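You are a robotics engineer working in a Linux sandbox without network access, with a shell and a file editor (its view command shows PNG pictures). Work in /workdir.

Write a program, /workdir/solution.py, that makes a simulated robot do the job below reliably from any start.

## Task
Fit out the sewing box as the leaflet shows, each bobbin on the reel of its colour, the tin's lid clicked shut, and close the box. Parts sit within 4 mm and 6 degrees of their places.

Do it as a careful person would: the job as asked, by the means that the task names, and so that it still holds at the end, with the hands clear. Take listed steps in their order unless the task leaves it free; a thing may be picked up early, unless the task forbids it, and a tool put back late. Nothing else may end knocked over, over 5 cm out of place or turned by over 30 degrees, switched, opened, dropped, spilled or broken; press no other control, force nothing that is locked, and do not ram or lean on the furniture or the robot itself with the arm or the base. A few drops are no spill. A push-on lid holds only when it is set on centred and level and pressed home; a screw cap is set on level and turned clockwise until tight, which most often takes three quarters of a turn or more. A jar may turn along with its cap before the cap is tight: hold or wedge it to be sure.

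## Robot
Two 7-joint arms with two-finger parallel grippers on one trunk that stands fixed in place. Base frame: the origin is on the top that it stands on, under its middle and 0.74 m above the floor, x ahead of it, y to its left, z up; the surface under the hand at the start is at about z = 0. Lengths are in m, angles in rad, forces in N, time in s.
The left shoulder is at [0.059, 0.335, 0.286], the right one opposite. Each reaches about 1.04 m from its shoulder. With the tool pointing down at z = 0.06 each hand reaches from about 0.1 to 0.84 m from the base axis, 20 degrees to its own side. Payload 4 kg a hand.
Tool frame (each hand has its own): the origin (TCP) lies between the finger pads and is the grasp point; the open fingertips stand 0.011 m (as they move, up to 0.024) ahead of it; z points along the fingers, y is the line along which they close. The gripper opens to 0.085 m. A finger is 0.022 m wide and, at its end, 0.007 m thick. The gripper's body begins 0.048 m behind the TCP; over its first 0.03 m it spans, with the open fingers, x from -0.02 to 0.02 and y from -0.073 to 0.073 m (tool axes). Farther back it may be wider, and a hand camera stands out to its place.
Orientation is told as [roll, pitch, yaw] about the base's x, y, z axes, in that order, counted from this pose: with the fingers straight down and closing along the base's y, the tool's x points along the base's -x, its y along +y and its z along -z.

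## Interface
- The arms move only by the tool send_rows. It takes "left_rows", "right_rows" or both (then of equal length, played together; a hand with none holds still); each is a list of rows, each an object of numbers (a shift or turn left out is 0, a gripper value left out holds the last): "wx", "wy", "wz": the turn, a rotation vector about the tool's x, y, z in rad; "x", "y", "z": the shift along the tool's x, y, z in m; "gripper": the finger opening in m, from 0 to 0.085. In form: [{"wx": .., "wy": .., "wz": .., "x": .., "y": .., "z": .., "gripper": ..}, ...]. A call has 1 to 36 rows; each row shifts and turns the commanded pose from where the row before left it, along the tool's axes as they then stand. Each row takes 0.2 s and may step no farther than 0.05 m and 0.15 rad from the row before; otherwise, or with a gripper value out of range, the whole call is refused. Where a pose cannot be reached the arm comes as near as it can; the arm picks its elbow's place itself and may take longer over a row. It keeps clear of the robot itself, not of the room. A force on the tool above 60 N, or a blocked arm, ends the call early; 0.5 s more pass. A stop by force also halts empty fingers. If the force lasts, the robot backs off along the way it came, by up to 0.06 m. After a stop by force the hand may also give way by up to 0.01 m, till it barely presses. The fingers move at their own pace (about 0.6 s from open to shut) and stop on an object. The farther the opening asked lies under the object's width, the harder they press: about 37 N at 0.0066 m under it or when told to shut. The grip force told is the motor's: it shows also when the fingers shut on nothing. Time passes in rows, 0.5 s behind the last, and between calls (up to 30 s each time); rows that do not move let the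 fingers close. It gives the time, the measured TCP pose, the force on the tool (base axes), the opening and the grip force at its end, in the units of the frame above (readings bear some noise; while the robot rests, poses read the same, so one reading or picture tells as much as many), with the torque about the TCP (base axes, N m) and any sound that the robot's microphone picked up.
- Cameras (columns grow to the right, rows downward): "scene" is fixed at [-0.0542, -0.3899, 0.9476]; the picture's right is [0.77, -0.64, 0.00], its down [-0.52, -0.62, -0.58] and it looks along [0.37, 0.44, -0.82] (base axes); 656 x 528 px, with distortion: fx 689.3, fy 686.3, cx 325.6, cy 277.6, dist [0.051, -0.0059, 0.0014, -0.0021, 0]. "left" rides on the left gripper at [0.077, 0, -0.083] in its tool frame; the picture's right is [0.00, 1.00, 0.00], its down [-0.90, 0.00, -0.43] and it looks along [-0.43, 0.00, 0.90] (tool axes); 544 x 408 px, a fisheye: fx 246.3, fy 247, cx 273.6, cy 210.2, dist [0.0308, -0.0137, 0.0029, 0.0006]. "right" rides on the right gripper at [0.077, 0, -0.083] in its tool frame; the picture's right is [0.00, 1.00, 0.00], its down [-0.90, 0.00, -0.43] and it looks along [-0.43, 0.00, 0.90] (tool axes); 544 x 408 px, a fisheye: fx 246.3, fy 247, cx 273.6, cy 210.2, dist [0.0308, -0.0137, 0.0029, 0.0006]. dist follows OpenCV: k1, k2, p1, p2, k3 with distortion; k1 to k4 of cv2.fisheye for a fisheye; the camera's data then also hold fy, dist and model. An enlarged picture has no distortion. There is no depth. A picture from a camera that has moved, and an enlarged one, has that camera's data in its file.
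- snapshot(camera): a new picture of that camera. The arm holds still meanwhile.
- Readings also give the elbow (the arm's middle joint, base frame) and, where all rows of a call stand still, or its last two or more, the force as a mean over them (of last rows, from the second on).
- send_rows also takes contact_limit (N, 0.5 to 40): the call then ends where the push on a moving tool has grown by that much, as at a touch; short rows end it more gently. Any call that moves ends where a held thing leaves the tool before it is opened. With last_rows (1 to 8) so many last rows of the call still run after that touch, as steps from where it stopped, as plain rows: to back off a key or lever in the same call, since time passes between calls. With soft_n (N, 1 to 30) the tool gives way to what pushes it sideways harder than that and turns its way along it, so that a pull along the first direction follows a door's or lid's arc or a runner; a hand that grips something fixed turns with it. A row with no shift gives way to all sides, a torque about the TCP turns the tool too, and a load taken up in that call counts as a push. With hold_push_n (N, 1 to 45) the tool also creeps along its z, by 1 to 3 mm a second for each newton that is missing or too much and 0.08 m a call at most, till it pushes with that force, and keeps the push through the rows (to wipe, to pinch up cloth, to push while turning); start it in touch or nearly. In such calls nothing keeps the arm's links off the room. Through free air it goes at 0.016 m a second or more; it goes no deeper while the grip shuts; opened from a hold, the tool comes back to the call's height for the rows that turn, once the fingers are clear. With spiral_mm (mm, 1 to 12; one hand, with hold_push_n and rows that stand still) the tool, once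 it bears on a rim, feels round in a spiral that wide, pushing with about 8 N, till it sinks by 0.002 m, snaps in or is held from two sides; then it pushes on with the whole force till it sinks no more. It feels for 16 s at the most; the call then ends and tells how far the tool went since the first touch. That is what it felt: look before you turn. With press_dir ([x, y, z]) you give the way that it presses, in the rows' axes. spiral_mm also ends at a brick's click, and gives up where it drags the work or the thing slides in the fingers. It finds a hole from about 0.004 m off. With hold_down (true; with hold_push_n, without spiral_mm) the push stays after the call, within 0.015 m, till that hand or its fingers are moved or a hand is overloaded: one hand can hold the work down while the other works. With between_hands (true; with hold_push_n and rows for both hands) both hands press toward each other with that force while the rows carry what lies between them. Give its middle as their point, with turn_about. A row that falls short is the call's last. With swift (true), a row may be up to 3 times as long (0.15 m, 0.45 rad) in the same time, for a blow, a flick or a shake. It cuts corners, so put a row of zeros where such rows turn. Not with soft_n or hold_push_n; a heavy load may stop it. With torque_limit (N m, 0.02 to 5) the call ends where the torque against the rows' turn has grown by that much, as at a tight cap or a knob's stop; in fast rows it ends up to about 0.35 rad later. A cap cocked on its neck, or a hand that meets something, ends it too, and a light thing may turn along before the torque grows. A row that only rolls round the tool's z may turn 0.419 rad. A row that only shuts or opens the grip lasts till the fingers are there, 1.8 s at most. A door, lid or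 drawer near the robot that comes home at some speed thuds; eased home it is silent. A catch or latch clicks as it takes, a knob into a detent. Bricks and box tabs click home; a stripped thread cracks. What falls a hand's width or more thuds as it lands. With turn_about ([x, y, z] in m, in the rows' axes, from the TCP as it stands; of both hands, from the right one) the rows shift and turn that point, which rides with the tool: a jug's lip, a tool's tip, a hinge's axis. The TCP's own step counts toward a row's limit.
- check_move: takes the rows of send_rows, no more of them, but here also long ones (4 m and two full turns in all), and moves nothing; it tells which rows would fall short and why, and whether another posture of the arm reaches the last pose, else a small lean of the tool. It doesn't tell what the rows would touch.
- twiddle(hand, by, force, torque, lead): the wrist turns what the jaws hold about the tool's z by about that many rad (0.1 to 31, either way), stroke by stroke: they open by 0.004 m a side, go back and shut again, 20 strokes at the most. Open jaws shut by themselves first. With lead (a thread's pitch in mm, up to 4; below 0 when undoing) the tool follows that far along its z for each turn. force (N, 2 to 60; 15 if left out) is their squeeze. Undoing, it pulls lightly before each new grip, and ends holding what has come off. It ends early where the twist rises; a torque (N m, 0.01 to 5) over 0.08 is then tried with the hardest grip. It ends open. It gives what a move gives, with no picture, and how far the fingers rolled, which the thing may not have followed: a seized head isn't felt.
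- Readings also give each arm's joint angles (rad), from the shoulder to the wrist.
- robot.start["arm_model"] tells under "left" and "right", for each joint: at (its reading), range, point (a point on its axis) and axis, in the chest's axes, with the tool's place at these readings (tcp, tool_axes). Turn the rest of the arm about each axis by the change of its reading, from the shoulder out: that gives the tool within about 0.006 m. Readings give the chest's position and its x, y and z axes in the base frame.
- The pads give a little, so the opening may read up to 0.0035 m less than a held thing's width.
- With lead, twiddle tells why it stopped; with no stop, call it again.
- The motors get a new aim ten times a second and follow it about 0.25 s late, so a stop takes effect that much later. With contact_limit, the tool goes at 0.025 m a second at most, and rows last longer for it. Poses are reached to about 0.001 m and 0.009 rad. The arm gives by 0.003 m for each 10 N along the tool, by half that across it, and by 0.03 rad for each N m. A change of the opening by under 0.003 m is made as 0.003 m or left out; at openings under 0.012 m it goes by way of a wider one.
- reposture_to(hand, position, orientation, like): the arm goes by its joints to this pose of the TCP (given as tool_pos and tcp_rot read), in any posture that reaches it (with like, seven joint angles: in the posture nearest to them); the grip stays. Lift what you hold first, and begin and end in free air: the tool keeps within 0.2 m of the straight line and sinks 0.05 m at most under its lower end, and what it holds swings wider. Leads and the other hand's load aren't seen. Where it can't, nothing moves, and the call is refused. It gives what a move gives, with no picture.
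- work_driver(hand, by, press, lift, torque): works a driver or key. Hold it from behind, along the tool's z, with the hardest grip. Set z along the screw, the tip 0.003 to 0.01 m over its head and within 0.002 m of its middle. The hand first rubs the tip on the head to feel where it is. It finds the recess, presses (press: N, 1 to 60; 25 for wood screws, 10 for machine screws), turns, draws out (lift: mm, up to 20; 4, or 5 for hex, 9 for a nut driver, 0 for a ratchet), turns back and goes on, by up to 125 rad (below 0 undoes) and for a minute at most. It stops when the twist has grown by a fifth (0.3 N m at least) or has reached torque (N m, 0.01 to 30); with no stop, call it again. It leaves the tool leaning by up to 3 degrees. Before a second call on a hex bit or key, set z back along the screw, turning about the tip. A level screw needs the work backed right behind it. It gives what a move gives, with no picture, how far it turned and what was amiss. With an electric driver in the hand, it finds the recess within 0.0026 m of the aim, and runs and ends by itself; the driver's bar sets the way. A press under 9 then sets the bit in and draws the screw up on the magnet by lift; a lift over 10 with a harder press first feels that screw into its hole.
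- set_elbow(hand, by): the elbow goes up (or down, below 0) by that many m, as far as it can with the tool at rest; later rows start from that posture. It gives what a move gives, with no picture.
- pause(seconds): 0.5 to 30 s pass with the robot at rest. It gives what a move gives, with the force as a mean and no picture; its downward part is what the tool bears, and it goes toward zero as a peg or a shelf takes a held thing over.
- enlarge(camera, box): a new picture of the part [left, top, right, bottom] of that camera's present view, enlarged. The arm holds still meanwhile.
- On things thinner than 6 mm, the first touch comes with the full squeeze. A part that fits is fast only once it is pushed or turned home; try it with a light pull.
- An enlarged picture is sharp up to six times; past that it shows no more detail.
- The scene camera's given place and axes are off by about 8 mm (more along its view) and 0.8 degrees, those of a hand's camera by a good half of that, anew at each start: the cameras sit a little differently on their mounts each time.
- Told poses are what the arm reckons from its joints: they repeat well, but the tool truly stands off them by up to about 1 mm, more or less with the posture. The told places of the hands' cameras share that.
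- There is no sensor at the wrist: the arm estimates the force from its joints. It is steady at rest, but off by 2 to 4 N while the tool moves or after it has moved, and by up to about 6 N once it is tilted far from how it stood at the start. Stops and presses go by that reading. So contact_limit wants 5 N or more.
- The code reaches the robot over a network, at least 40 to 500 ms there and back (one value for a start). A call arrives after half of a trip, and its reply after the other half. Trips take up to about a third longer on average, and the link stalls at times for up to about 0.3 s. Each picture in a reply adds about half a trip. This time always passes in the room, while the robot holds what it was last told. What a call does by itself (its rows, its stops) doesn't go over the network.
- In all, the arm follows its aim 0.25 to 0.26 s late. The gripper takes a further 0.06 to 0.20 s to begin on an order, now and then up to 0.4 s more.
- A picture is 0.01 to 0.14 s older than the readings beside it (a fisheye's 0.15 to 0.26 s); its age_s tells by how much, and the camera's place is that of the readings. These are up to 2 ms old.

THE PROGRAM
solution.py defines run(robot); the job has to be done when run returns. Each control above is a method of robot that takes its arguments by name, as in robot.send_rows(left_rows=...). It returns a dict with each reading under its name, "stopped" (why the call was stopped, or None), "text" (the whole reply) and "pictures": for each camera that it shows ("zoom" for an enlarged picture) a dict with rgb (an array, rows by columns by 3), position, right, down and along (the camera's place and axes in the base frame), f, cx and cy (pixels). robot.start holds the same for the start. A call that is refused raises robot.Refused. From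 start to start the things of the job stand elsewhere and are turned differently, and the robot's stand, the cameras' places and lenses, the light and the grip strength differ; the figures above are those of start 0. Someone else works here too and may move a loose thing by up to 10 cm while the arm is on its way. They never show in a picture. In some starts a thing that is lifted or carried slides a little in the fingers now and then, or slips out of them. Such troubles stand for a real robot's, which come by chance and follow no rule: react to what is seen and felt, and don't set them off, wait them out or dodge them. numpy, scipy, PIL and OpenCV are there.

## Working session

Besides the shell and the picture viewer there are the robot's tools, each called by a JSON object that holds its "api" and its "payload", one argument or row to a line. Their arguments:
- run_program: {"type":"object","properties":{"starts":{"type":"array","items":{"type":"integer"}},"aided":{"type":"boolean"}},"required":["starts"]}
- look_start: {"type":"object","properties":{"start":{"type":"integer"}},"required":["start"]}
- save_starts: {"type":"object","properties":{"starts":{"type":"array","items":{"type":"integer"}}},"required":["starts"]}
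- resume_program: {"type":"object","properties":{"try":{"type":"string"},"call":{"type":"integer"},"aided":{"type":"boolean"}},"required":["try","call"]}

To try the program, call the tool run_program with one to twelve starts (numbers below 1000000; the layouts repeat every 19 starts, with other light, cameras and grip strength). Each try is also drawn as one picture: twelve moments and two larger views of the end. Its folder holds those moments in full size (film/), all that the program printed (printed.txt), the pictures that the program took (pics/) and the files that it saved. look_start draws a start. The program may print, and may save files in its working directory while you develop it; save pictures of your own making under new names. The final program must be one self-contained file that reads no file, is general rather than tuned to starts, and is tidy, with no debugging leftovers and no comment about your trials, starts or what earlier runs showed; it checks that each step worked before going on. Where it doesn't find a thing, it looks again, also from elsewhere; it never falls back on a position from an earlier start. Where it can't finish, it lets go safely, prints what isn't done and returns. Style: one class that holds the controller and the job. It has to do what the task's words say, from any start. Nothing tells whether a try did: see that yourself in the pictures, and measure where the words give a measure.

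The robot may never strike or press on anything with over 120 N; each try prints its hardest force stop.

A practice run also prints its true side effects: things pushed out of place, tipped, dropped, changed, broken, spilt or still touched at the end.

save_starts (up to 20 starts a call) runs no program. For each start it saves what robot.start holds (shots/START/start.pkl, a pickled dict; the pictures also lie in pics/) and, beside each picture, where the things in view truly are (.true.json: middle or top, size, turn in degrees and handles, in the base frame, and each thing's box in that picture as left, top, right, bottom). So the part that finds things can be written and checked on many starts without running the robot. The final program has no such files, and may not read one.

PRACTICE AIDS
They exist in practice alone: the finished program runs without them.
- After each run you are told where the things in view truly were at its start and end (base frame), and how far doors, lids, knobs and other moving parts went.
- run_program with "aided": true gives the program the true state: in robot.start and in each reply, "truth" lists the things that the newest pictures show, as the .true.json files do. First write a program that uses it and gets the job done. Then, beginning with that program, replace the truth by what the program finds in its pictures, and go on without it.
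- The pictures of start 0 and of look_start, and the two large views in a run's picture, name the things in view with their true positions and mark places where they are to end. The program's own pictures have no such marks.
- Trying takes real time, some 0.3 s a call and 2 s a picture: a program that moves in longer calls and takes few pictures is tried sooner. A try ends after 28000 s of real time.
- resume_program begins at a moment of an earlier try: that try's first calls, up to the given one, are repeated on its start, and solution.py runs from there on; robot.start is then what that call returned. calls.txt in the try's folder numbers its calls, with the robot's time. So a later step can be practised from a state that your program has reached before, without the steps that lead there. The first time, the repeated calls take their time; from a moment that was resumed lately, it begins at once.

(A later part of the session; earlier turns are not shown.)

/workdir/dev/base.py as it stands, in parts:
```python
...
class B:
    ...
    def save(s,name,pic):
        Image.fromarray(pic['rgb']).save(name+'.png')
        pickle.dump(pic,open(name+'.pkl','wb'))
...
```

```bash
cd /workdir; cat parts/7_job.py
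```

```text
    # Looking round

    def overlook(self):
        """Pictures of the whole table from both hands' cameras, which stand otherwise from time to time."""
        views, turn = [], 0.25 * (self.overlooks % 3)
        self.overlooks += 1
        for hand, stations in STATIONS.items():
            for x, y, yaw in stations:
                self.travel(hand, (x, y, HIGH, 0, 0, yaw + SIDE[hand] * turn), 0.085)
                views += self.look_wide(hand)
        self.add_layers(views)
        self.dbg('survey', views)  #dbg
        return views

    def survey(self):
        """Calibrates the cameras and finds all that stands on the table."""
        for hand in SIDE:
            self.stand_ready(hand)
        views = self.overlook()
        self.find_box(views)
        for hand in reversed(SIDE):
            self.tune(hand)
        self.gauge.clear()
        self.find_flat(self.box, views, [self.box.pose])
        if self.box.pose is None:
            raise RuntimeError("the box has moved")
        doubtful, lid = self.study(views), self.parts[-1]
        if lid.pose is not None:
            self.wall = max(self.wall, moved(lid.pose, lid.shape.surface)[:, 1].max() + 0.006)
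        self.surveyed = True
        for thing in doubtful:
            if thing.pose is None or not self.examine(thing, thing.pose, views):
                self.seek(thing, views)

    def tune(self, hand):
        """Calibrates a hand's camera more closely, from low over the box."""
        views = []
        for twist in (-2.0, -0.7, 0.7, 2.0):
            pose = np.r_[self.box.pose[:2, 3], 0.13, 0, 0, 0]
            pose[5] = middle_yaw(hand, tool_at(pose)) + SIDE[hand] * twist
            pose[:2] += 0.05 * np.array([np.cos(pose[5]), np.sin(pose[5])])
            self.travel(hand, pose)
            views.append(self.look_at(hand, self.box))
        if not self.add_gauge(views) > 0.5:
            raise RuntimeError(f"the {hand} camera's pictures of the box disagree")

    def face(self, spot, bearings, heights):
        """Takes a hand to where its camera looks at a spot along one of the bearings; returns the hand, if any."""
        points, found, parked = self.obstacles(), [], {hand: self.parked(hand) for hand in SIDE}
        for height, slant, hand, bearing in product(heights, (0.35, 0.8), SIDE, bearings):
            tool = frame(*spot[:2], height, yaw=bearing) @ frame(-slant * height) @ DOWN
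            pose = pose_of(tool, middle_yaw(hand, tool))
            if (effort := strain(hand, pose)) < 0.95:
                found.append((effort + 0.8 * parked[hand] + 15 * height + 2 * slant, hand, pose))
        found.sort(key=lambda option: option[0])
        clear = (option for option in found if self.room(option[2], points) > 0.012)
        for _, hand, pose in islice(clear, 6):
            self.park(OTHER[hand])
            ways = [self.route(hand, np.array(start), pose, points) for start in (self.pose(hand), READY[hand])]
            if all(ways) and self.reaches(hand, ways[0]):
                self.go(hand, pose, 0.085)
                return hand
        return None

    def go_round(self, spot, heights, sides):
        """Faces a spot from up to so many sides, as far apart as can be, and each time yields the hand that does."""
        bearings, apart = np.arange(12) * np.pi / 6, np.full(12, np.pi)
        for _ in range(sides):
            for least in (5.5 / sides, 0.9, 0.4):
                if hand := self.face(spot, bearings[apart > least], heights):
                    apart = np.minimum(apart, np.arccos(np.cos(bearings - self.pose(hand)[5])))
                    yield hand
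                    break
            else:
                return

    def examine(self, thing, guess, overview):
        """Takes a close look at a thing's guessed pose, however it lies there; returns whether it is there."""
        form, middle = thing.shape, moved(guess, thing.shape.middle)
        heights = max(0.11, 0.06 + form.radius, 0.07 + middle[2]) + np.array([0, 0.05, 0.12])
        views = [self.look(hand, moved(guess, form.hull), 0.025) for hand in self.go_round(middle, heights, 3)]
        self.add_layers(views)
        if len(views) < 2:
            views += [view for view in overview if len(self.visible_edges(view, form, guess, self.known(thing))) > 20]
        self.dbg('survey', views)  #dbg
        thing.pose = self.best_pose(thing, views, middle) if len(views) > 1 else None
        if thing.pose is None:
            thing.absent.append(middle)
            return False
        if thing.notches:
            self.find_notches(thing, views)
        self.settle(thing)
        self.unclutter(thing)
        return True

    def best_pose(self, thing, views, spot):
        """The pose near a spot in which a thing agrees best with close pictures; None if it isn't there."""
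        form, others, fits = thing.shape, self.known(but=thing), []
        self.add_backdrop(views, thing)
        clues = self.clues(thing, views, spot)
        cells = spot + 2 * MM * (np.indices((13, 13, 5)).reshape(3, -1).T - [6, 6, 2])
        for score, thing.pose in self.search(thing, views, cells)[:5]:
            support = self.fit(thing, views, LOOSE, 0.002)
            merit = support * self.scores(thing, clues, thing.pose[None])[1, 0] ** 0.25
            taken = any(self.overlaps(thing, other) for other in others)
            shown = sum(len(self.visible_edges(view, form, thing.pose)) for view in views)
            plain = score > (0.055 if support > 0.53 else 0.1)
            if plain and not taken and (thing.plan or self.has_its_colour(thing, views)):
                fits.append((merit + 0.04 * (lean(thing.pose) < UPRIGHT), shown, thing.pose))
            self.dbg('examined', thing.name, round(score, 2), round(support, 2), [], round(merit, 2), shown, taken, np.round(moved(thing.pose, form.middle) * 1000), round(lean(thing.pose), 2))  #dbg
        return max([(0, None), *((merit * shown ** 0.3, pose) for merit, shown, pose in fits if merit > 0.28)],
                   key=lambda fit: fit[0])[1]

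    @staticmethod
    def overlaps(thing, other):
        """Whether a thing's pose is that of another of its kind, or lies through the other."""
        form, middle = thing.shape, moved(inv(other.pose) @ thing.pose, thing.shape.middle)
        return (other.shape is form and norm(middle - form.middle) < form.radius / 2
                or lean(thing.pose) > 0.5 and distance(other.shape.solids, middle[None])[0] < 0)

    def has_its_colour(self, thing, views):
        """Whether the side of a round thing shows its own colour rather than that of another of its kind."""
        band = shape(thing.shape.solids / MM, [circle(*thing.side[1:])])
        spots = [self.visible_edges(view, band, thing.pose, self.known(but=thing))[:, :3] for view in views]
        tints = np.vstack([self.sample(view, view.tint, moved(thing.pose, seen)) for view, seen in zip(views, spots)])
        votes = {other.name: self.likeness(tints, other.side[0]).sum()
                 for other in self.parts if other.shape is thing.shape}
        self.dbg('votes', len(tints), np.round(list(votes.values()), 1))  #dbg
        return votes[thing.name] + 1 > max(votes.values())

    def settle(self, thing):
        """Rounds off a found pose: upright or on the table where it nearly is, and a round thing's x level or up."""
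        form, pose = thing.shape, thing.pose @ frame(*thing.shape.middle)
        if (form is REEL or form is BOBBIN) and lean(pose) > np.pi / 2:
            pose = pose @ frame(roll=np.pi)
        if not thing.plan:
            pose = pose @ frame(yaw=np.arctan2(pose[2, 1], pose[2, 0]))
        if lean(pose) < UPRIGHT:
            pose = frame(*pose[:3, 3], yaw=heading(pose))
        pose = pose @ frame(*-form.middle)
        free = thing.top and all(distance(other.shape.solids, moved(inv(other.pose) @ pose, form.hull)).min() > 4 * MM
                                 for other in self.known(but=thing))
        thing.pose = grounded(form, pose) if moved(pose, form.hull)[:, 2].min() < (8 if free else 3.5) * MM else pose

    def seek(self, thing, views, tries=5, spot=(0, 0), reach=np.inf):
        """Examines the likeliest places of a thing in these pictures, within reach of a spot, till it is found."""
        cells = self.grid(4 * MM).reshape(-1, 3)
        cells = cells[norm(cells[:, :2] - spot[:2], axis=1) < reach]
        cells = cells[cKDTree(self.sheets[:, :2]).query(cells[:, :2], distance_upper_bound=0.01)[0] > 0.008]
        self.add_backdrop(views, thing)
        cells = np.vstack([cells + [0, 0, z] for z in (0.006, 0.02, 0.04, 0.06)])
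        for _ in range(tries):
            score, guess = self.search(thing, views, cells)[0]
            self.dbg('guess', thing.name, round(score, 2), np.round(moved(guess, thing.shape.middle) * 1000), round(lean(guess), 2))  #dbg
            if score < 0.06:
                break
            if self.examine(thing, guess, views):
                return True
        return False

    def seek_near(self, thing, spot):
        """Looks round a spot from up to four sides; returns whether the thing is found there."""
        views = [view for hand in self.go_round(spot, (0.2, 0.27, HIGH), 4) for view in self.look_wide(hand)]
        self.add_layers(views)
        self.dbg('survey', views)  #dbg
        return views and any(self.seek(thing, views, tries, spot, reach) for tries, reach in ((1, 0.07), (3, 0.24)))

    def locate(self, thing):
        """Looks for a missing thing: round the spot where it was last, then twice over the whole table."""
        thing.absent = []
        if thing.last is not None and self.seek_near(thing, moved(thing.last, thing.shape.middle)):
            return
        if not any(self.seek(thing, self.overlook()) for _ in range(2)):
            thing.rounds += 4
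            raise RuntimeError(f"the {thing.name} is not to be seen")

    def lose(self, thing, how):
        """Notes that a thing has to be looked for; returns the error that tells so."""
        thing.last, thing.pose, thing.done = thing.pose, None, False
        return RuntimeError(f"the {thing.name} {how}")

    def track(self, thing, hand, spread=SLIDING, reach=0.004):
        """Looks at a thing and corrects its pose; returns the view."""
        before, view = thing.pose, self.look_at(hand, thing)
        if self.fit(thing, [view], spread, reach) < thing.faint:
            thing.pose = before
            raise self.lose(thing, "isn't where it was")
        self.take_along(thing, before)
        return view

    def take_along(self, thing, before):
        """Corrects the poses of all that sits in or on a thing that was at another pose before."""
        carried = [thing]
        for other in self.parts:
            if other.done and any(other.base is base for base in carried):
                other.pose = thing.pose @ inv(before) @ other.pose
                carried.append(other)

    def find_notches(self, thing, views):
        """Flips a divider's frame so that its notches are where they show; returns by how much that is plain."""
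        middle, others = frame(*thing.shape.middle), self.known(but=thing)
        poses = [thing.pose @ middle @ frame(roll=roll, yaw=yaw) @ inv(middle)
                 for roll in (0, np.pi)[:1 + (lean(thing.pose) > UPRIGHT)] for yaw in (0, np.pi)]
        supports = [np.nan_to_num(self.align(views, thing.notches, lambda _, view: inv(self.camera(view)) @ pose,
                                             [0], [4], others)[1]).sum() for pose in poses]
        self.dbg('notch', np.round(supports, 2))  #dbg
        thing.pose = poses[np.argmax(supports)]
        return np.ptp(supports)

    def tell_ends(self, thing):
        """Looks at a standing short divider from its sides till it is plain which end has the notch."""
        views = []
        for bearing in heading(thing.pose) + np.array([0, np.pi]):
            if hand := self.face(thing.pose[:3, 3], bearing + np.array([-0.2, 0, 0.2]), (0.12, 0.15)):
                views.append(self.track(thing, hand))
                if self.find_notches(thing, views) > 0.25:
                    return

    # Handling

    def reach_for(self, hand, goal):
        """Brings the open fingers gently round a thing; returns whether they got there."""
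        self.move(hand, [backed(goal, 0.055)], 0.02)
        return not self.feel(hand, goal, 0.005) or norm((self.pose(hand) - goal)[:3]) < 0.003

    def pick(self, thing, plan):
        """Grips a thing and lifts it, or takes it over from the other hand."""
        hand, giver = plan.hand, self.held
        thing.tried.append(plan.pick)
        self.travel(hand, backed(plan.pick, HOVER), plan.width + plan.spare)
        thing.pose = thing.pose @ frame(yaw=plan.spin)
        view = self.track(thing, hand, LOOSE if giver else SLIDING)
        if giver:
            giver.grip = inv(self.tool(giver.hand)) @ thing.pose
        goal = pose_of(thing.pose @ plan.hold, plan.pick[5])
        if not self.reach_for(hand, goal):
            raise self.lose(thing, "is blocked by something")
        self.set_fingers(hand, 0)
        if not 0.75 * plan.width - 2 * MM < self.opening(hand) < plan.width + 3 * MM:
            raise self.lose(thing, "isn't between the fingers")
        if giver:
            self.release(giver.hand)
        tool, thing.done = self.tool(hand), False
        thing.pose = frame(*-moved(inv(tool) @ thing.pose, thing.shape.middle)[1] * tool[:3, 1]) @ thing.pose
        if giver:
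            self.fit(thing, [view, self.look_at(hand, thing)], LOOSE, 0.002)
        else:
            self.fit(thing, [self.look_at(hand, thing)], np.array(SLIDING) / 2, 0.002)
        self.held = Record(thing=thing, hand=hand, grip=inv(tool) @ thing.pose, width=plan.width,
                           opening=self.opening(hand), origin=not giver and Record(target=thing.pose, put=goal))
        self.move(hand, [self.aimed[hand] + step for step in plan.lift], 0.015)

    def check_grip(self, sliding=True):
        """Looks whether the held thing has swung or spun between the pads or, if that can be, slid."""
        held, thing = self.held, self.held.thing
        tool, view = self.tool(held.hand), self.look_at(held.hand, thing)
        pads, expected = tool @ frame(z=fingertip(held.opening) - 8 * MM), tool @ held.grip
        if len(self.visible_edges(view, thing.shape, expected, self.known(but=thing))) < 20:
            return

        def tried(pose, bonus=0.0):
            thing.pose = pose
            spread = (0.0003, 0.0002, 0.001, 0.002, 0.006, 0.003 * bool(thing.plan))
            return self.fit(thing, [view], spread, 0.001, pads) + bonus, thing.pose

        slides = [frame(z=slide * MM) for slide in (-9, -6, -3, 3, 6, 10, 15) if sliding]
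        angles = (-0.2, -0.1, -0.04, 0.04, 0.1, 0.2)
        swings = [pads @ frame(pitch=angle) @ inv(pads) for angle in angles]
        spins = [expected @ frame(yaw=angle) @ inv(expected) for angle in angles if thing.shape is RAIL]
< truncated lines 270-318 >
... return pushed

    def rise(self, thing):
        """How high any point of a thing stands over where it belongs."""
        return moved(thing.pose - self.home(thing), thing.shape.hull)[:, 2].max()

    def is_home(self, thing, drop=0.0):
        """Whether a thing sits in its place, or at most this drop over it, turned any way that makes no difference."""
        offset = inv(self.home(thing)) @ thing.pose
        turn = abs(heading(offset)) if thing.plan else 0
        return (norm(offset[:2, 3]) < thing.slack and self.rise(thing) < drop + (3.5 if thing.plan else 4.5) * MM
                and lean(offset) < 0.1 and min(turn, np.pi - turn * thing.symmetric) < 0.1)

    def insert(self, thing, hand, yaw):
        """Takes the held thing to its place; where it sticks, lifts it out and aims anew."""
        entry = thing.catches[0]
        for offset in (0, 0, 0.8, -0.8, 1.5, -1.5):
            self.check_grip()
            goal = pose_of(self.aim(thing, hand) @ inv(self.held.grip), yaw)
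            if thing.plan:
                self.move(hand, [goal + (entry + 0.012) * UP], 0.015)
                goal = pose_of(self.aim(thing, hand) @ frame(0, offset * MM) @ inv(self.held.grip), yaw)
            self.move(hand, [goal + (entry + 0.006) * UP], 0.015)
            if thing.shape is TIN_LID:
                self.clicked = False
                pushed = self.feel(hand, goal - 3 * MM * UP, MM, 12)
            else:
                pushed = self.lower(thing, hand, goal)
            self.check_grip(pushed)
            self.dbg('rise', round(self.rise(thing) * 1000, 1), np.round((inv(self.home(thing)) @ thing.pose)[:2, 3] * 1000, 1))  #dbg
            if self.is_home(thing, 0 if thing.plan or thing.shape is TIN_LID else 2.5 * MM):
                return
            self.move(hand, [self.aimed[hand] + (entry + 0.02) * UP], 0.006)
        raise RuntimeError(f"the {thing.name} doesn't go home")

    def press_home(self, thing, hand):
        """Presses the middle of the tin's lid with shut fingers till it has clicked."""
        top = thing.pose @ frame(z=thing.shape.hull[:, 2].max() + fingertip(0))
        goal = np.r_[top[:3, 3], 0, 0, self.aimed[hand][5]]
        for force in (32, 42):
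            self.move(hand, [goal + 0.05 * UP], 0.02, 0)
            self.move(hand, [goal + 0.008 * UP], 0.01)
            self.feel(hand, goal - 3 * MM * UP, MM)
            self.push_down(hand, force)
            self.draw_back(hand)
            if self.clicked:
                return self.set_fingers(hand, 0.06)
        raise self.lose(thing, "hasn't clicked")

    def put(self, thing, plan):
        """Sets the held thing into its place and checks that it stays there."""
        hand = plan.hand
        thing.tried.append(plan.put)
        self.travel(hand, self.above(plan.put, self.home(thing)))
        self.insert(thing, hand, plan.put[5])
        self.release(hand)
        thing.pose = self.home(thing)
        if thing.shape is TIN_LID:
            self.press_home(thing, hand)
        support = self.fit(thing, [self.look_at(hand, thing)], SLIDING, 0.004)
        if thing.shape is TIN_LID and support > thing.faint:
            thing.base.pose = thing.pose @ inv(thing.place)
        self.dbg('placed', np.round((inv(self.home(thing)) @ thing.pose)[:3, 3] * 1000, 1))  #dbg
        if support < thing.faint or not self.is_home(thing):
            raise self.lose(thing, "doesn't sit in its place")
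        thing.done = True

    def release(self, hand):
        width, self.held = self.held.width, None
        self.set_fingers(hand, width + RELEASE)
        self.move(hand, [backed(self.aimed[hand], HOVER)], 0.015)

    def set_down(self, thing, plan):
        """Leaves the held thing somewhere for a while."""
        hand = self.held.hand
        self.travel(hand, self.above(plan.put, plan.target))
        self.check_grip()
        goal = pose_of(plan.target @ inv(self.held.grip), plan.put[5])
        self.move(hand, [goal + 0.03 * UP], 0.02)
        self.feel(hand, goal, 1.5 * MM)
        self.release(hand)
        thing.pose = plan.target
        self.settle(thing)
        if lean(plan.target) > UPRIGHT:
            self.lose(thing, "may have tipped")

    def hand_over(self, thing, plan):
        """Passes a divider that is held by its edges to the other hand, which fits it."""
        self.travel(plan.hand, plan.put)
        self.check_grip()
        plan = self.plan(thing, [self.home(thing)], hands=[OTHER[plan.hand]])
        if not plan:
            raise RuntimeError(f"the {thing.name} can't be passed on")
        self.pick(thing, plan)
        self.put(thing, plan)

    def drag(self, thing):
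        """Sets shut fingertips on a thing that can't be gripped and draws it towards the open."""
        points, cover = self.obstacles(thing), moved(thing.pose, thing.shape.surface)
        top = cover[(cover[:, 2] - 0.5 * norm((cover - moved(thing.pose, thing.shape.middle))[:, :2], axis=1)).argmax()]
        around, found = cKDTree(points[points[:, 2] > cover[:, 2].min() + 3 * MM, :2]), []
        for bearing, length in product(np.arange(12) * np.pi / 6, (0.05, 0.015)):
            way = length * np.array([np.cos(bearing), np.sin(bearing), 0, 0, 0, 0])
            gaps = around.query(cover[::3, None, :2] + np.linspace(way[:2] / 5, way[:2], 5))[0]
            crowded = np.exp(-gaps / 0.01).mean()
            for hand, yaw in product(SIDE, np.arange(12) * np.pi / 6):
                tool = frame(*top, yaw=yaw) @ frame(z=fingertip(0)) @ DOWN
                pose = pose_of(tool, middle_yaw(hand, tool))
                effort = max(strain(hand, pose + HOVER * UP), strain(hand, pose), strain(hand, pose + way))
                again = sum(norm((pose + way - other)[:2]) < length / 2 for other in thing.tried)
                if effort < 1:
                    found.append((20 * crowded + effort ** 2 + again, hand, [pose + HOVER * UP, pose, pose + way]))
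        clear = (option for option in sorted(found, key=lambda option: option[0])
                 if all(self.room(pose, points, None, 0) > 2 * MM for pose in steps(option[2], 0.015, 1)))
        for _, hand, (hover, start, end) in islice(clear, 1):
            thing.tried.append(end)
            self.travel(hand, hover, 0)
            self.move(hand, [start + 0.015 * UP], 0.02)
            self.feel(hand, start - 4 * MM * UP, 1.5 * MM, 5)
            self.send(hand, self.rows(hand, [self.aimed[hand] + end - start], 0.004, 1), hold_push_n=6)
        raise self.lose(thing, "lies where it can't be gripped")

    # Choosing the next move: a thing to pick, the plan for it, and what to do with it then

    def move_aside(self, thing):
        """A move that takes a thing to a free place and stands it up there, or turns it that way."""
        for slope in (0, 1.1, np.pi / 2):
            spots = slope < lean(thing.pose) + UPRIGHT and self.free_spots(thing, slope)
            if plan := spots and self.plan(thing, spots, makeshift=True):
                return thing, plan, self.set_down
        return None

    def move_on(self, thing):
        """A move that takes a thing to its place or a step towards it."""
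        if plan := (thing.plan or lean(thing.pose) < UPRIGHT) and self.plan(thing, [self.home(thing)]):
            return thing, plan, self.put
        if not thing.notches:
            return self.move_aside(thing)
        for hand in sorted(SIDE, key=lambda hand: -SIDE[hand] * thing.pose[1, 3]):
            if plan := self.plan(thing, self.meetings(thing, hand), True, [hand]):
                return thing, plan, self.hand_over
        return None

    def move_neighbour(self, thing):
        """A move that takes away a part that keeps the hands from a thing; in the box even one that is fitted."""
        for hand in SIDE:
            self.park(hand)
        cover, thinned = cKDTree(moved(thing.pose, thing.shape.surface)[:, :2]), copy(self)
        loose = [other for other in self.known(but=thing) if other.top or other.done and other.shape is SHORT_DIVIDER]
        gaps = [(cover.query(moved(other.pose, other.shape.surface)[:, :2])[0].min() + 0.03 * (not other.top), other)
                for other in loose if self.inside(thing) or not other.done]
        for gap, other in sorted(gaps, key=lambda pair: pair[0])[:8]:
            thinned.parts = [kept for kept in thinned.parts if kept is not other]
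            if gap < 0.08 and thinned.move_on(thing):
                stack = [near for _, near in gaps if norm((near.pose - other.pose)[:2, 3]) < 0.008]
                return self.move_aside(max(stack, key=lambda near: near.pose[2, 3]))
        return None

    # The job

    def inspect(self):
        """Looks the box over from two sides and checks that all parts still sit in it."""
        fitted, views = [thing for thing in self.parts if thing.done], []
        for hand in self.go_round(self.box.pose[:3, 3], (0.17,), 2):
            views.append(self.track(self.box, hand, STANDING))
        for thing in fitted if views else ():
            pose = thing.pose
            support = self.fit(thing, views, SLIDING, 0.002)
            thing.pose = pose
            if support < thing.faint:
                raise self.lose(thing, "doesn't sit in its place any more")

    def centre(self, thing, handle):
        """Measures from two sides how far a thing that stands free in the box is off, and slides it back.

        The handle is the thing itself or its lid.
        """
        for slides in range(6):
            offsets, local = [], thing.place if handle is thing else thing.place @ handle.place
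            for hand in self.go_round(thing.pose[:3, 3], (0.13, 0.16), 2):
                self.track(self.box, hand, STANDING)
                self.track(handle, hand, reach=0.005)
                offsets.append((handle.pose - self.box.pose @ local)[:2, 3])
            offset = np.r_[np.mean(offsets, 0) if offsets else (0, 0), 0, 0, 0, 0]
            thing.pose, handle.pose = (frame(*offset) @ self.box.pose @ place for place in (thing.place, local))
            self.dbg('centre', thing.name, np.round(np.array(offsets) * 1000, 1).tolist())  #dbg
            thing.off = norm(offset)
            plan = thing.off > 1.8 * MM and slides < 5 and self.plan(handle, [handle.pose])
            if not plan:
                return
            self.slide(handle, plan, -offset)

    def slide(self, thing, plan, shift):
        """Grips a thing in the box, shifts it by a few millimetres and lets go."""
        hand = plan.hand
        thing.tried.append(plan.pick)
        self.travel(hand, backed(plan.pick, HOVER), plan.width + plan.spare)
        self.track(self.box, hand, STANDING)
        goal = pose_of(thing.pose @ frame(yaw=plan.spin) @ plan.hold, plan.pick[5])
        if self.reach_for(hand, goal):
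            self.set_fingers(hand, 0)
            self.move(hand, [goal + 2 * MM * UP, goal + shift + 2 * MM * UP, goal + shift], MM)
            self.set_fingers(hand, plan.width + RELEASE)
            thing.pose = frame(*shift) @ thing.pose
        self.draw_back(hand)

    def find_box_again(self):
        """Looks for the box; all that it holds has moved with it."""
        rear = self.box.last[:3, 0]
        fitted = [thing for thing in self.parts if thing.done]
        for thing in fitted:
            thing.pose = None
        self.locate(self.box)
        self.box.pose = self.box.pose @ frame(yaw=np.pi * (self.box.pose[:3, 0] @ rear < 0))
        for thing in fitted:
            thing.pose = self.home(thing)

    def fit_in(self, thing):
        """Does the next step towards having a thing in its place."""
        self.dbg('part', thing.name)  #dbg
        for hand in filter(self.twisted, SIDE):
            self.park(hand)
        if self.box.pose is None:
            self.find_box_again()
        for other in self.parts:
            if other.pose is None and (other is thing or other.last is not None and thing.rounds < 4):
                self.locate(other)
        if self.is_home(thing) and (self.clicked or thing.shape is not TIN_LID):
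            thing.pose, thing.done = self.home(thing), True
            return
        if thing.shape is LID and thing.rounds < 3:
            cushion, tin, tin_lid = self.parts[-4:-1]
            self.centre(cushion, cushion)
            self.centre(tin, tin_lid)
        if thing.rounds in ((1, 2, 6) if thing.shape is LID else (3, 7)):
            self.inspect()
        if not thing.symmetric and lean(thing.pose) < UPRIGHT:
            self.tell_ends(thing)
        stray = next((other for other in self.known(but=self.box)
                      if not other.done and self.inside(other) and not self.is_home(other)), thing)
        if move := (self.move_on if stray is thing else self.move_aside)(stray) or self.move_neighbour(stray):
            thing, plan, then = move
            self.pick(thing, plan)
            then(thing, plan)
        else:
            self.drag(stray)

    def withdraw(self, hand):
        self.set_fingers(hand, self.opening(hand) + RELEASE)
        self.draw_back(hand)
        self.stand_ready(hand)

    def recover(self):
        """Draws the hands clear. What one holds is put back, or failing that lowered where it is."""
        for hand in SIDE:
            if not self.parked(hand) and not self.load(hand):
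                self.withdraw(hand)
        held = self.held
        if held and held.origin:
            origin, held.origin = held.origin, None
            self.set_down(held.thing, origin)
        elif held:
            height = moved(held.thing.pose, held.thing.shape.hull)[:, 2].min()
            self.feel(held.hand, self.aimed[held.hand] - height * UP, 0.003)
            self.held = None
            self.lose(held.thing, "has been let go")
            self.withdraw(held.hand)

    def attempt(self, step, *things):
        """Does a step; after a trouble, says what it was and clears up."""
        for action in (lambda: step(*things), self.recover, self.recover, self.recover):
            try:
                return action()
            except Exception as trouble:
                print(f"At {self.state['time']:.0f} s: {trouble}")
                self.dbg('TROUBLE', trouble, '' if type(trouble) is RuntimeError else __import__('traceback').format_exc())  #dbg

    def run(self):
        self.dbg('resume')  #dbg
        while thing := next((thing for thing in self.parts if not thing.done), None):
            thing.rounds += 1
            if thing.rounds > ROUNDS:
                break
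            if self.surveyed:
                self.attempt(self.fit_in, thing)
            else:
                self.attempt(self.survey)
        for hand in SIDE:
            self.attempt(self.park, hand)
        amiss = [thing.name for thing in self.parts if not thing.done or thing.off > TOLERANCE]
        print("Not in place: " + ", ".join(amiss) if amiss else "The job is done.")
        self.dbg('part', 'end')  #dbg
#DBGMETHOD


def run(robot):
    SewingBox(robot).run()
```

```bash
cd /workdir; sed -n 255,322p parts/7_job.py; cat parts/2_things.py
```

```text
        held, thing = self.held, self.held.thing
        tool, view = self.tool(held.hand), self.look_at(held.hand, thing)
        pads, expected = tool @ frame(z=fingertip(held.opening) - 8 * MM), tool @ held.grip
        if len(self.visible_edges(view, thing.shape, expected, self.known(but=thing))) < 20:
            return

        def tried(pose, bonus=0.0):
            thing.pose = pose
            spread = (0.0003, 0.0002, 0.001, 0.002, 0.006, 0.003 * bool(thing.plan))
            return self.fit(thing, [view], spread, 0.001, pads) + bonus, thing.pose

        slides = [frame(z=slide * MM) for slide in (-9, -6, -3, 3, 6, 10, 15) if sliding]
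        angles = (-0.2, -0.1, -0.04, 0.04, 0.1, 0.2)
        swings = [pads @ frame(pitch=angle) @ inv(pads) for angle in angles]
        spins = [expected @ frame(yaw=angle) @ inv(expected) for angle in angles if thing.shape is RAIL]
        best = first = tried(expected, 0.05)
        for changes in (slides, swings, spins, slides):
            best = max([best, *(tried(change @ best[1]) for change in changes)], key=lambda fit: fit[0])
            if best is first and best[0] > 0.75:
                break
        self.dbg('grip', round(first[0] - 0.05, 2), round(best[0], 2), np.round((best[1] - expected)[:3, 3] * 1000, 1), np.round(Rotation.from_matrix((inv(expected) @ best[1])[:3, :3]).as_rotvec(), 3))  #dbg
        shift = norm(moved(best[1] - expected, thing.shape.hull), axis=1).max()
        if best[0] >= max(0.55, first[0] + 0.1 * (not thing.plan)) and shift > (2 if thing.plan else 3) * MM:
            held.grip = inv(tool) @ best[1]
            self.dbg('SLID')  #dbg
        thing.pose = tool @ held.grip

    def aim(self, thing, hand):
        """Looks where the thing's place now is, unless the thing hides it."""
        if thing.shape is not LID:
            self.track(self.box, hand, STANDING)
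            if thing.base.top:
                self.track(thing.base, hand, reach=0.002)
        return self.home(thing)

    @staticmethod
    def home(thing):
        return thing.base.pose @ thing.place

    def jiggle(self, hand, middle, size):
        """Circles round a pose, so that a held thing that rests on a rim finds its way in."""
        ring = [middle + size * np.r_[x, y, 0, 0, 0, 0] for x, y in ((1, 0), (0, 1), (-1, 0), (0, -1), (1, 0))]
        self.send(hand, self.rows(hand, [middle, *ring, middle], MM, 1), middle)

    def lower(self, thing, hand, goal):
        """Lowers the held thing to the goal, and jiggles it just past each height at which it may catch.

        Returns whether it was pushed against anything.
        """
        play, pushed = (2.3 if thing.plan else 1.2) * MM, False
        for height in (*(thing.catches - 2 * MM), 0):
            level = goal + height * UP
            for size in (play, play + 0.8 * MM, 0):
                pushed |= self.feel(hand, level, 1.5 * MM, 9)
                short = self.pose(hand)[2] - level[2]
                self.dbg('lower', round(height * 1000), np.round((self.pose(hand) - level) * 1000, 1))  #dbg
                if short < 2.5 * MM:
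                    break
                if not size:
                    return True
                self.jiggle(hand, level + (short - 2 * MM) * UP, size)
            if height:
                self.jiggle(hand, level, play)
        return pushed

    def rise(self, thing):
        """How high any point of a thing stands over where it belongs."""
        return moved(thing.pose - self.home(thing), thing.shape.hull)[:, 2].max()
def part(name, form, coats, base, place, catches, width, tips, shifts=(0,), notches=None, symmetric=True,
         plan=None, top=None, side=None, faint=None, slack=4):
    """A thing of the job.

    coats gives its colours, each from a height upward.
    place (x, y, z, turn) is where it belongs on its base; on the way down it may catch at some heights over that.
    It is gripped at this width, with the fingertips at one of the heights tips and one of the shifts along it.
    A thing with notches is a divider, which waits in a rack.
    A flat thing is found by its plan (colour, half sizes, height), a round one by its top and its side (colour,
    radius, height). It counts as seen if more than the share faint of its edges shows, and as placed within slack.
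    """
    return Record(name=name, shape=form, coats=coats, base=base, place=frame(*np.array(place[:3]) * MM, yaw=place[3]),
                  catches=np.array(catches) * MM, width=width * MM, tips=np.array(tips) * MM,
                  shifts=np.array(shifts) * MM, notches=notches, symmetric=symmetric, plan=plan, top=top, side=side,
                  faint=faint or (0.43 if plan else 0.33), slack=slack * MM,
                  pose=None, last=None, done=False, off=0.0, rounds=0, tried=[], absent=[])


def leaflet():
    """The box and its parts, in the leaflet's order. The box's x points to its rear, its y to its left."""
    box = part("box", BOX, {0: OAK, 8: FELT, 9: OAK}, None, (0, 0, 0, 0), (), 0, (), symmetric=False,
               plan=(FELT, 76, 116, 9))
    rail = part("peg rail", RAIL, {0: WALNUT, 7: BEECH}, box, (48.5, 0, 8.3, 0), (40, 28), 5.5, (36,),
                plan=(WALNUT, 28, 118, 6))
    tin = part("button tin", TIN, {0: TEAL}, box, (-36.7, -81, 8.3, 0), (40,), 47, (5, 9, 14),
               top=(TEAL, 2, 25), side=(TEAL, 23.5, 10), slack=3)
    reels, bobbins = [], []
    for (name, (thread, label, flange)), y in zip(THREADS.items(), PEGS):
        wound = 0.45 * np.array(thread) - (0.3, 0, 0.03)
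        reels.append(part(f"{name} reel", REEL, {0: label, 0.5: thread, 43.3: label}, rail, (0, y, 6.4, 0), (61.5,),
                          25.8, (18, 28), top=(label, 8, 43.8), side=(thread, 12.1, 22)))
        bobbins.append(part(f"{name} bobbin", BOBBIN, {0: flange, 1.2: wound, 10.4: flange}, rail, (0, y, 50.2, 0),
                            (17.5,), 20.4, (2.5,), top=(flange, 6.5, 11.4), side=(wound, 9.5, 5)))
    return box, [
        part("long divider", LONG_DIVIDER, {0: BEECH}, box, (8, 0, 8.3, 0), (28, 24), 5, (20,), (0, -20, 20),
             LONG_NOTCHES, plan=(BEECH, 2.5, 119, 44)),
        *(part(f"{side} short divider", SHORT_DIVIDER, {0: BEECH}, box, (-30.2, y, 8.3, -np.pi / 2), (40, 28, 24, 19),
               5, (20,), (0, -20, 20), SHORT_NOTCH, symmetric=False, plan=(BEECH, 2.5, 49, 44))
          for side, y in (("left", 40), ("right", -40))),
        rail, *reels, *bobbins,
        part("needle case", NEEDLE_CASE, {0: WALNUT}, box, (-20, 0, 8.3, 0), (11.5,), 17.8, (24, 34),
             top=(WALNUT, 3, 56), side=((-1.05, 0.2, 0.13), 8.9, 20)),
        part("thimble", THIMBLE, {0: STEEL}, box, (-56, 0, 8.3, 0), (15,), 18, (3.5, 8, 11),
             top=((0, 0.015, 0.03), 3, 21.4), side=(STEEL, 8.5, 10), faint=0.3),
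        part("pincushion", CUSHION, {0: OAK, 20: PINK}, box, (-36.7, 81, 8.3, 0), (40,), 45.5, (4, 9),
             top=(PINK, 9, 35), side=(OAK, 22.5, 8), faint=0.22, slack=3),
        tin,
        part("tin lid", TIN_LID, {0: CREAM}, tin, (0, 0, 22.3, 0), (5,), 50.4, (2.5,),
             top=(CREAM, 10, 13.2), side=((-0.33, 0.035, 0.09), 25.1, 6)),
        part("box lid", LID, {0: OAK, 62: GINGHAM, 68: WALNUT}, box, (0, 0, 22, 0), (14, 10), 16, (78,),
             plan=(GINGHAM, 78, 119, 67))]


class SewingBox:
    """Runs the robot and does the job. A pose of a hand is x, y, z, roll, pitch and yaw, as the robot tells it."""

    def __init__(self, robot):
        self.robot, self.state = robot, robot.start
        self.box, self.parts = leaflet()
        self.mount, self.lens = {}, {}
        if 'left' in robot.start.get('pictures', {}):  #dbg
            for hand in SIDE:
                picture = robot.start["pictures"][hand]
                self.mount[hand] = inv(self.tool(hand)) @ self.told(picture)
                self.lens[hand] = Record(f=picture["f"], centre=np.array([picture["cx"], picture["cy"]]),
                                         size=np.array(picture["rgb"].shape[1::-1]))
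        self.correction = {hand: np.eye(4) for hand in SIDE}
        self.white, self.gauge = {}, []
        self.sheets = self.racks = self.clutter = np.zeros((0, 3))
        self.wall = 0.70
        self.aimed = {hand: self.pose(hand) for hand in SIDE}
        self.held, self.clicked, self.surveyed, self.overlooks = None, False, False, 0

    def known(self, but=None):
        return [thing for thing in (self.box, *self.parts) if thing.pose is not None and thing is not but]
```

```bash
cd /workdir; awk '{print}' runs/039_start108/calls.txt | cut -c1-150 | awk -F' ' '{print}' | sed -n 1,3p; grep -n "" runs/039_start108/calls.txt | wc -l; ls runs/039_start108/pics | sed -n 160,300p | grep png | tr '\n' ' '
```

```text
1 1.4 s send_rows
2 3.8 s reposture_to
3 5.0 s send_rows
1077
146_zoom.png 151_zoom.png 155_zoom.png 156_zoom.png 158_zoom.png 166_zoom.png 170_zoom.png 174_zoom.png 178_zoom.png 183_zoom.png 187_zoom.png 188_zoom.png 190_zoom.png 203_zoom.png 206_zoom.png 210_zoom.png 215_zoom.png 219_zoom.png 223_zoom.png 224_zoom.png 226_zoom.png 239_zoom.png 242_zoom.png 246_zoom.png 251_zoom.png 255_zoom.png 256_zoom.png 258_zoom.png 266_zoom.png 269_zoom.png 273_zoom.png 278_zoom.png 282_zoom.png 283_zoom.png 289_zoom.png 292_zoom.png 303_zoom.png 307_zoom.png 311_zoom.png 312_zoom.png 318_zoom.png 321_zoom.png 325_zoom.png 337_zoom.png 338_zoom.png 342_zoom.png 343_zoom.png 350_zoom.png 351_zoom.png 359_zoom.png 360_zoom.png 364_zoom.png 369_zoom.png 373_zoom.png 380_zoom.png 384_zoom.png 389_zoom.png 390_zoom.png 395_zoom.png 398_zoom.png 406_zoom.png 410_zoom.png 414_zoom.png 415_zoom.png 425_zoom.png 427_zoom.png 428_zoom.png 437_zoom.png 439_zoom.png 440_zoom.png 450_zoom.png 
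```

```bash
cd /workdir; awk '$2>440 && $2<830' runs/039_start108/calls.txt | cut -c1-100 | awk '{printf "%s %s %s | ", $1,$2,$4}'; echo; ls runs/039_start108/pics | grep png | head -90 | tr '\n' ' '; cat runs/039_start108/pics/146_zoom.json | head -40
```

```text
263 443.6 send_rows | 264 445.8 send_rows | 265 453.9 reposture_to | 266 458.1 send_rows | 267 458.1 enlarge | 268 459.4 send_rows | 269 462.5 send_rows | 270 463.7 send_rows | 271 463.7 enlarge | 272 466.0 send_rows | 273 466.1 check_move | 274 468.3 send_rows | 275 468.3 enlarge | 276 468.6 enlarge | 277 469.8 send_rows | 278 471.8 send_rows | 279 474.9 send_rows | 280 482.7 send_rows | 281 482.8 enlarge | 282 484.1 send_rows | 283 486.1 send_rows | 284 486.1 enlarge | 285 486.6 check_move | 286 486.7 check_move | 287 489.5 send_rows | 288 489.5 enlarge | 289 490.8 send_rows | 290 493.7 send_rows | 291 495.1 send_rows | 292 496.4 send_rows | 293 498.4 send_rows | 294 500.6 send_rows | 295 512.4 reposture_to | 296 512.5 check_move | 297 512.6 check_move | 298 517.9 send_rows | 299 518.0 enlarge | 300 518.1 enlarge | 301 518.2 check_move | 302 518.3 check_move | 303 521.7 send_rows | 304 521.7 enlarge | 305 521.8 enlarge | 306 522.0 check_move | 307 525.7 send_rows | 308 528.1 send_rows | 309 529.0 check_move | 310 529.1 check_move | 311 533.1 send_rows | 312 533.2 enlarge | 313 533.3 enlarge | 314 535.2 check_move | 315 535.5 check_move | 316 540.8 send_rows | 317 542.6 send_rows | 318 549.1 reposture_to | 319 552.9 send_rows | 320 553.0 enlarge | 321 553.0 enlarge | 322 557.6 check_move | 323 557.8 check_move | 324 565.1 send_rows | 325 565.2 enlarge | 326 566.1 check_move | 327 566.2 check_move | 328 569.4 send_rows | 329 569.4 enlarge | 330 570.2 check_move | 331 570.3 check_move | 332 574.5 send_rows | 333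 574.6 enlarge | 334 578.4 check_move | 335 584.6 send_rows | 336 586.9 send_rows | 337 587.0 check_move | 338 587.6 check_move | 339 592.9 send_rows | 340 593.0 enlarge | 341 594.2 send_rows | 342 597.1 send_rows | 343 598.5 send_rows | 344 598.5 enlarge | 345 600.8 send_rows | 346 600.9 check_move | 347 604.5 send_rows | 348 604.5 enlarge | 349 605.0 enlarge | 350 606.3 send_rows | 351 608.2 send_rows | 352 611.4 send_rows | 353 619.1 send_rows | 354 619.2 enlarge | 355 620.6 send_rows | 356 622.5 send_rows | 357 622.6 enlarge | 358 623.2 check_move | 359 626.5 send_rows | 360 628.9 send_rows | 361 629.0 check_move | 362 629.1 check_move | 363 633.4 send_rows | 364 633.5 enlarge | 365 634.7 send_rows | 366 637.9 send_rows | 367 639.2 send_rows | 368 639.3 enlarge | 369 641.5 send_rows | 370 641.6 check_move | 371 644.4 send_rows | 372 644.4 enlarge | 373 644.7 enlarge | 374 645.9 send_rows | 375 647.9 send_rows | 376 651.2 send_rows | 377 653.0 send_rows | 378 656.9 send_rows | 379 660.6 send_rows | 380 665.4 send_rows | 381 666.8 send_rows | 382 667.0 enlarge | 383 671.0 send_rows | 384 671.1 enlarge | 385 671.4 enlarge | 386 673.0 send_rows | 387 675.0 send_rows | 388 678.1 send_rows | 389 681.9 send_rows | 390 685.5 send_rows | 391 687.1 send_rows | 392 691.9 send_rows | 393 693.4 send_rows | 394 693.4 enlarge | 395 697.5 send_rows | 396 697.5 enlarge | 397 698.1 enlarge | 398 699.7 send_rows | 399 701.9 send_rows | 400 705.0 send_rows | 401 709.0 send_rows | 402 712.5 send_rows | 403 714.0 send_rows | 404 718.8 send_rows | 405 720.2 send_rows | 406 720.2 enlarge | 407 724.3 send_rows | 408 724.3 enlarge | 409 724.9 enlarge | 410 726.5 send_rows | 411 728.5 send_rows | 412 731.6 send_rows | 413 733.6 send_rows | 414 737.1 send_rows | 415 740.5 send_rows | 416 745.3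 send_rows | 417 746.8 send_rows | 418 746.9 enlarge | 419 750.9 send_rows | 420 751.0 enlarge | 421 751.5 enlarge | 422 753.2 send_rows | 423 755.1 send_rows | 424 758.3 send_rows | 425 762.2 send_rows | 426 765.7 send_rows | 427 767.1 send_rows | 428 771.9 send_rows | 429 773.5 send_rows | 430 773.5 enlarge | 431 777.6 send_rows | 432 777.7 enlarge | 433 778.3 enlarge | 434 780.0 send_rows | 435 781.9 send_rows | 436 785.1 send_rows | 437 788.9 send_rows | 438 792.5 send_rows | 439 793.9 send_rows | 440 798.6 send_rows | 441 800.0 send_rows | 442 800.1 enlarge | 443 804.1 send_rows | 444 804.2 check_move | 445 807.6 send_rows | 446 807.7 enlarge | 447 809.6 send_rows | 448 814.3 send_rows | 449 815.5 send_rows | 450 817.4 send_rows | 451 817.9 check_move | 452 817.9 check_move | 453 820.3 send_rows | 454 820.4 enlarge | 455 821.6 send_rows | 456 824.5 send_rows | 457 825.7 send_rows | 458 825.7 enlarge | 459 827.9 send_rows | 460 828.0 check_move | 
000_left.png 000_right.png 000_scene.png 012_zoom.png 013_zoom.png 016_zoom.png 017_zoom.png 025_zoom.png 026_zoom.png 030_zoom.png 031_zoom.png 035_zoom.png 036_zoom.png 039_zoom.png 040_zoom.png 047_zoom.png 048_zoom.png 052_zoom.png 053_zoom.png 056_zoom.png 057_zoom.png 061_zoom.png 062_zoom.png 069_zoom.png 070_zoom.png 074_zoom.png 075_zoom.png 079_zoom.png 080_zoom.png 084_zoom.png 088_zoom.png 091_zoom.png 095_zoom.png 1006_zoom.png 1007_zoom.png 1011_zoom.png 1012_zoom.png 1016_zoom.png 1017_zoom.png 1021_zoom.png 1022_zoom.png 1027_zoom.png 102_zoom.png 1031_zoom.png 1035_zoom.png 1043_zoom.png 1051_zoom.png 1052_zoom.png 1056_zoom.png 1057_zoom.png 1061_zoom.png 1062_zoom.png 1066_zoom.png 1067_zoom.png 106_zoom.png 1071_zoom.png 1075_zoom.png 1079_zoom.png 1086_zoom.png 1097_zoom.png 1098_zoom.png 109_zoom.png 1102_zoom.png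 1103_zoom.png 1107_zoom.png 1108_zoom.png 1112_zoom.png 1113_zoom.png 1118_zoom.png 1122_zoom.png 1126_zoom.png 112_zoom.png 1130_zoom.png 119_zoom.png 123_zoom.png 127_zoom.png 133_zoom.png 137_zoom.png 142_zoom.png 146_zoom.png 151_zoom.png 155_zoom.png 156_zoom.png 158_zoom.png 166_zoom.png 170_zoom.png 174_zoom.png 178_zoom.png 183_zoom.png 187_zoom.png {"position": [0.4932, 0.54, 0.2097], "right": [0.9996, 0.0283, 0.0037], "down": [0.0239, -0.9001, 0.4352], "along": [0.0156, -0.4349, -0.9004], "f": 307.6, "cx": 258.4, "cy": 356.1, "age_s": 0.181}
```

```bash
cd /workdir; cat > dev/pz.py <<'EOF'
import sys, glob, os, re, json
from PIL import Image, ImageDraw
run, t0, t1 = sys.argv[1], float(sys.argv[2]), float(sys.argv[3])
calls=[l.split() for l in open(f'runs/{run}/calls.txt')]
en=[(int(c[0]),float(c[1])) for c in calls if len(c)>3 and c[3]=='enlarge']
pics=sorted(glob.glob(f'runs/{run}/pics/*_zoom.png'), key=lambda p:int(os.path.basename(p).split('_')[0]))
sel=[(p,c) for p,c in zip(pics,en) if t0<=c[1]<=t1]
W=int(sys.argv[4]) if len(sys.argv)>4 else 4
w,h=(480,360) if W==4 else (640,480)
im=Image.new('RGB',(W*w,((len(sel)+W-1)//W)*h))
for i,(p,c) in enumerate(sel):
    a=Image.open(p).convert('RGB'); a.thumbnail((w,h))
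    ImageDraw.Draw(a).text((4,4),f'{os.path.basename(p)} call {c[0]} t={c[1]}',fill=(255,0,0))
    im.paste(a,((i%W)*w,(i//W)*h))
im.save('/tmp/a.png'); print(len(pics),len(en),len(sel))
EOF
python3 dev/pz.py 039_start108 455 500
```

```text
286 286 7
```

View /tmp/a.png

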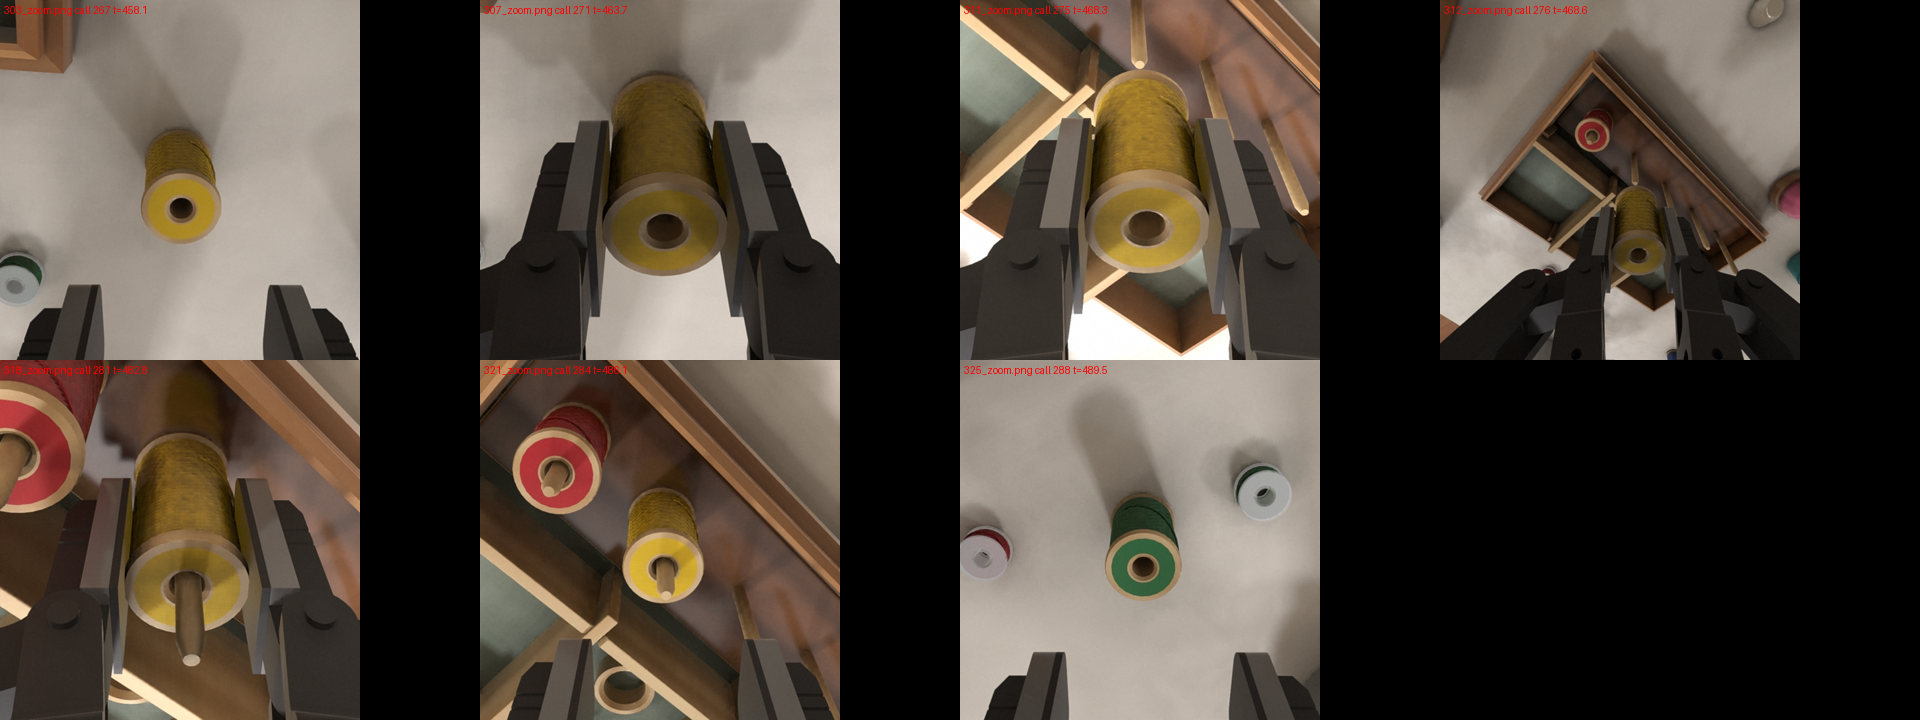

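```bash
cd /workdir; sed -i 's/w,h=(480,360) if W==4 else (640,480)/w=h=1920\/\/W/' dev/pz.py; python3 dev/pz.py 039_start108 590 700 5
```

```text
286 286 16
```

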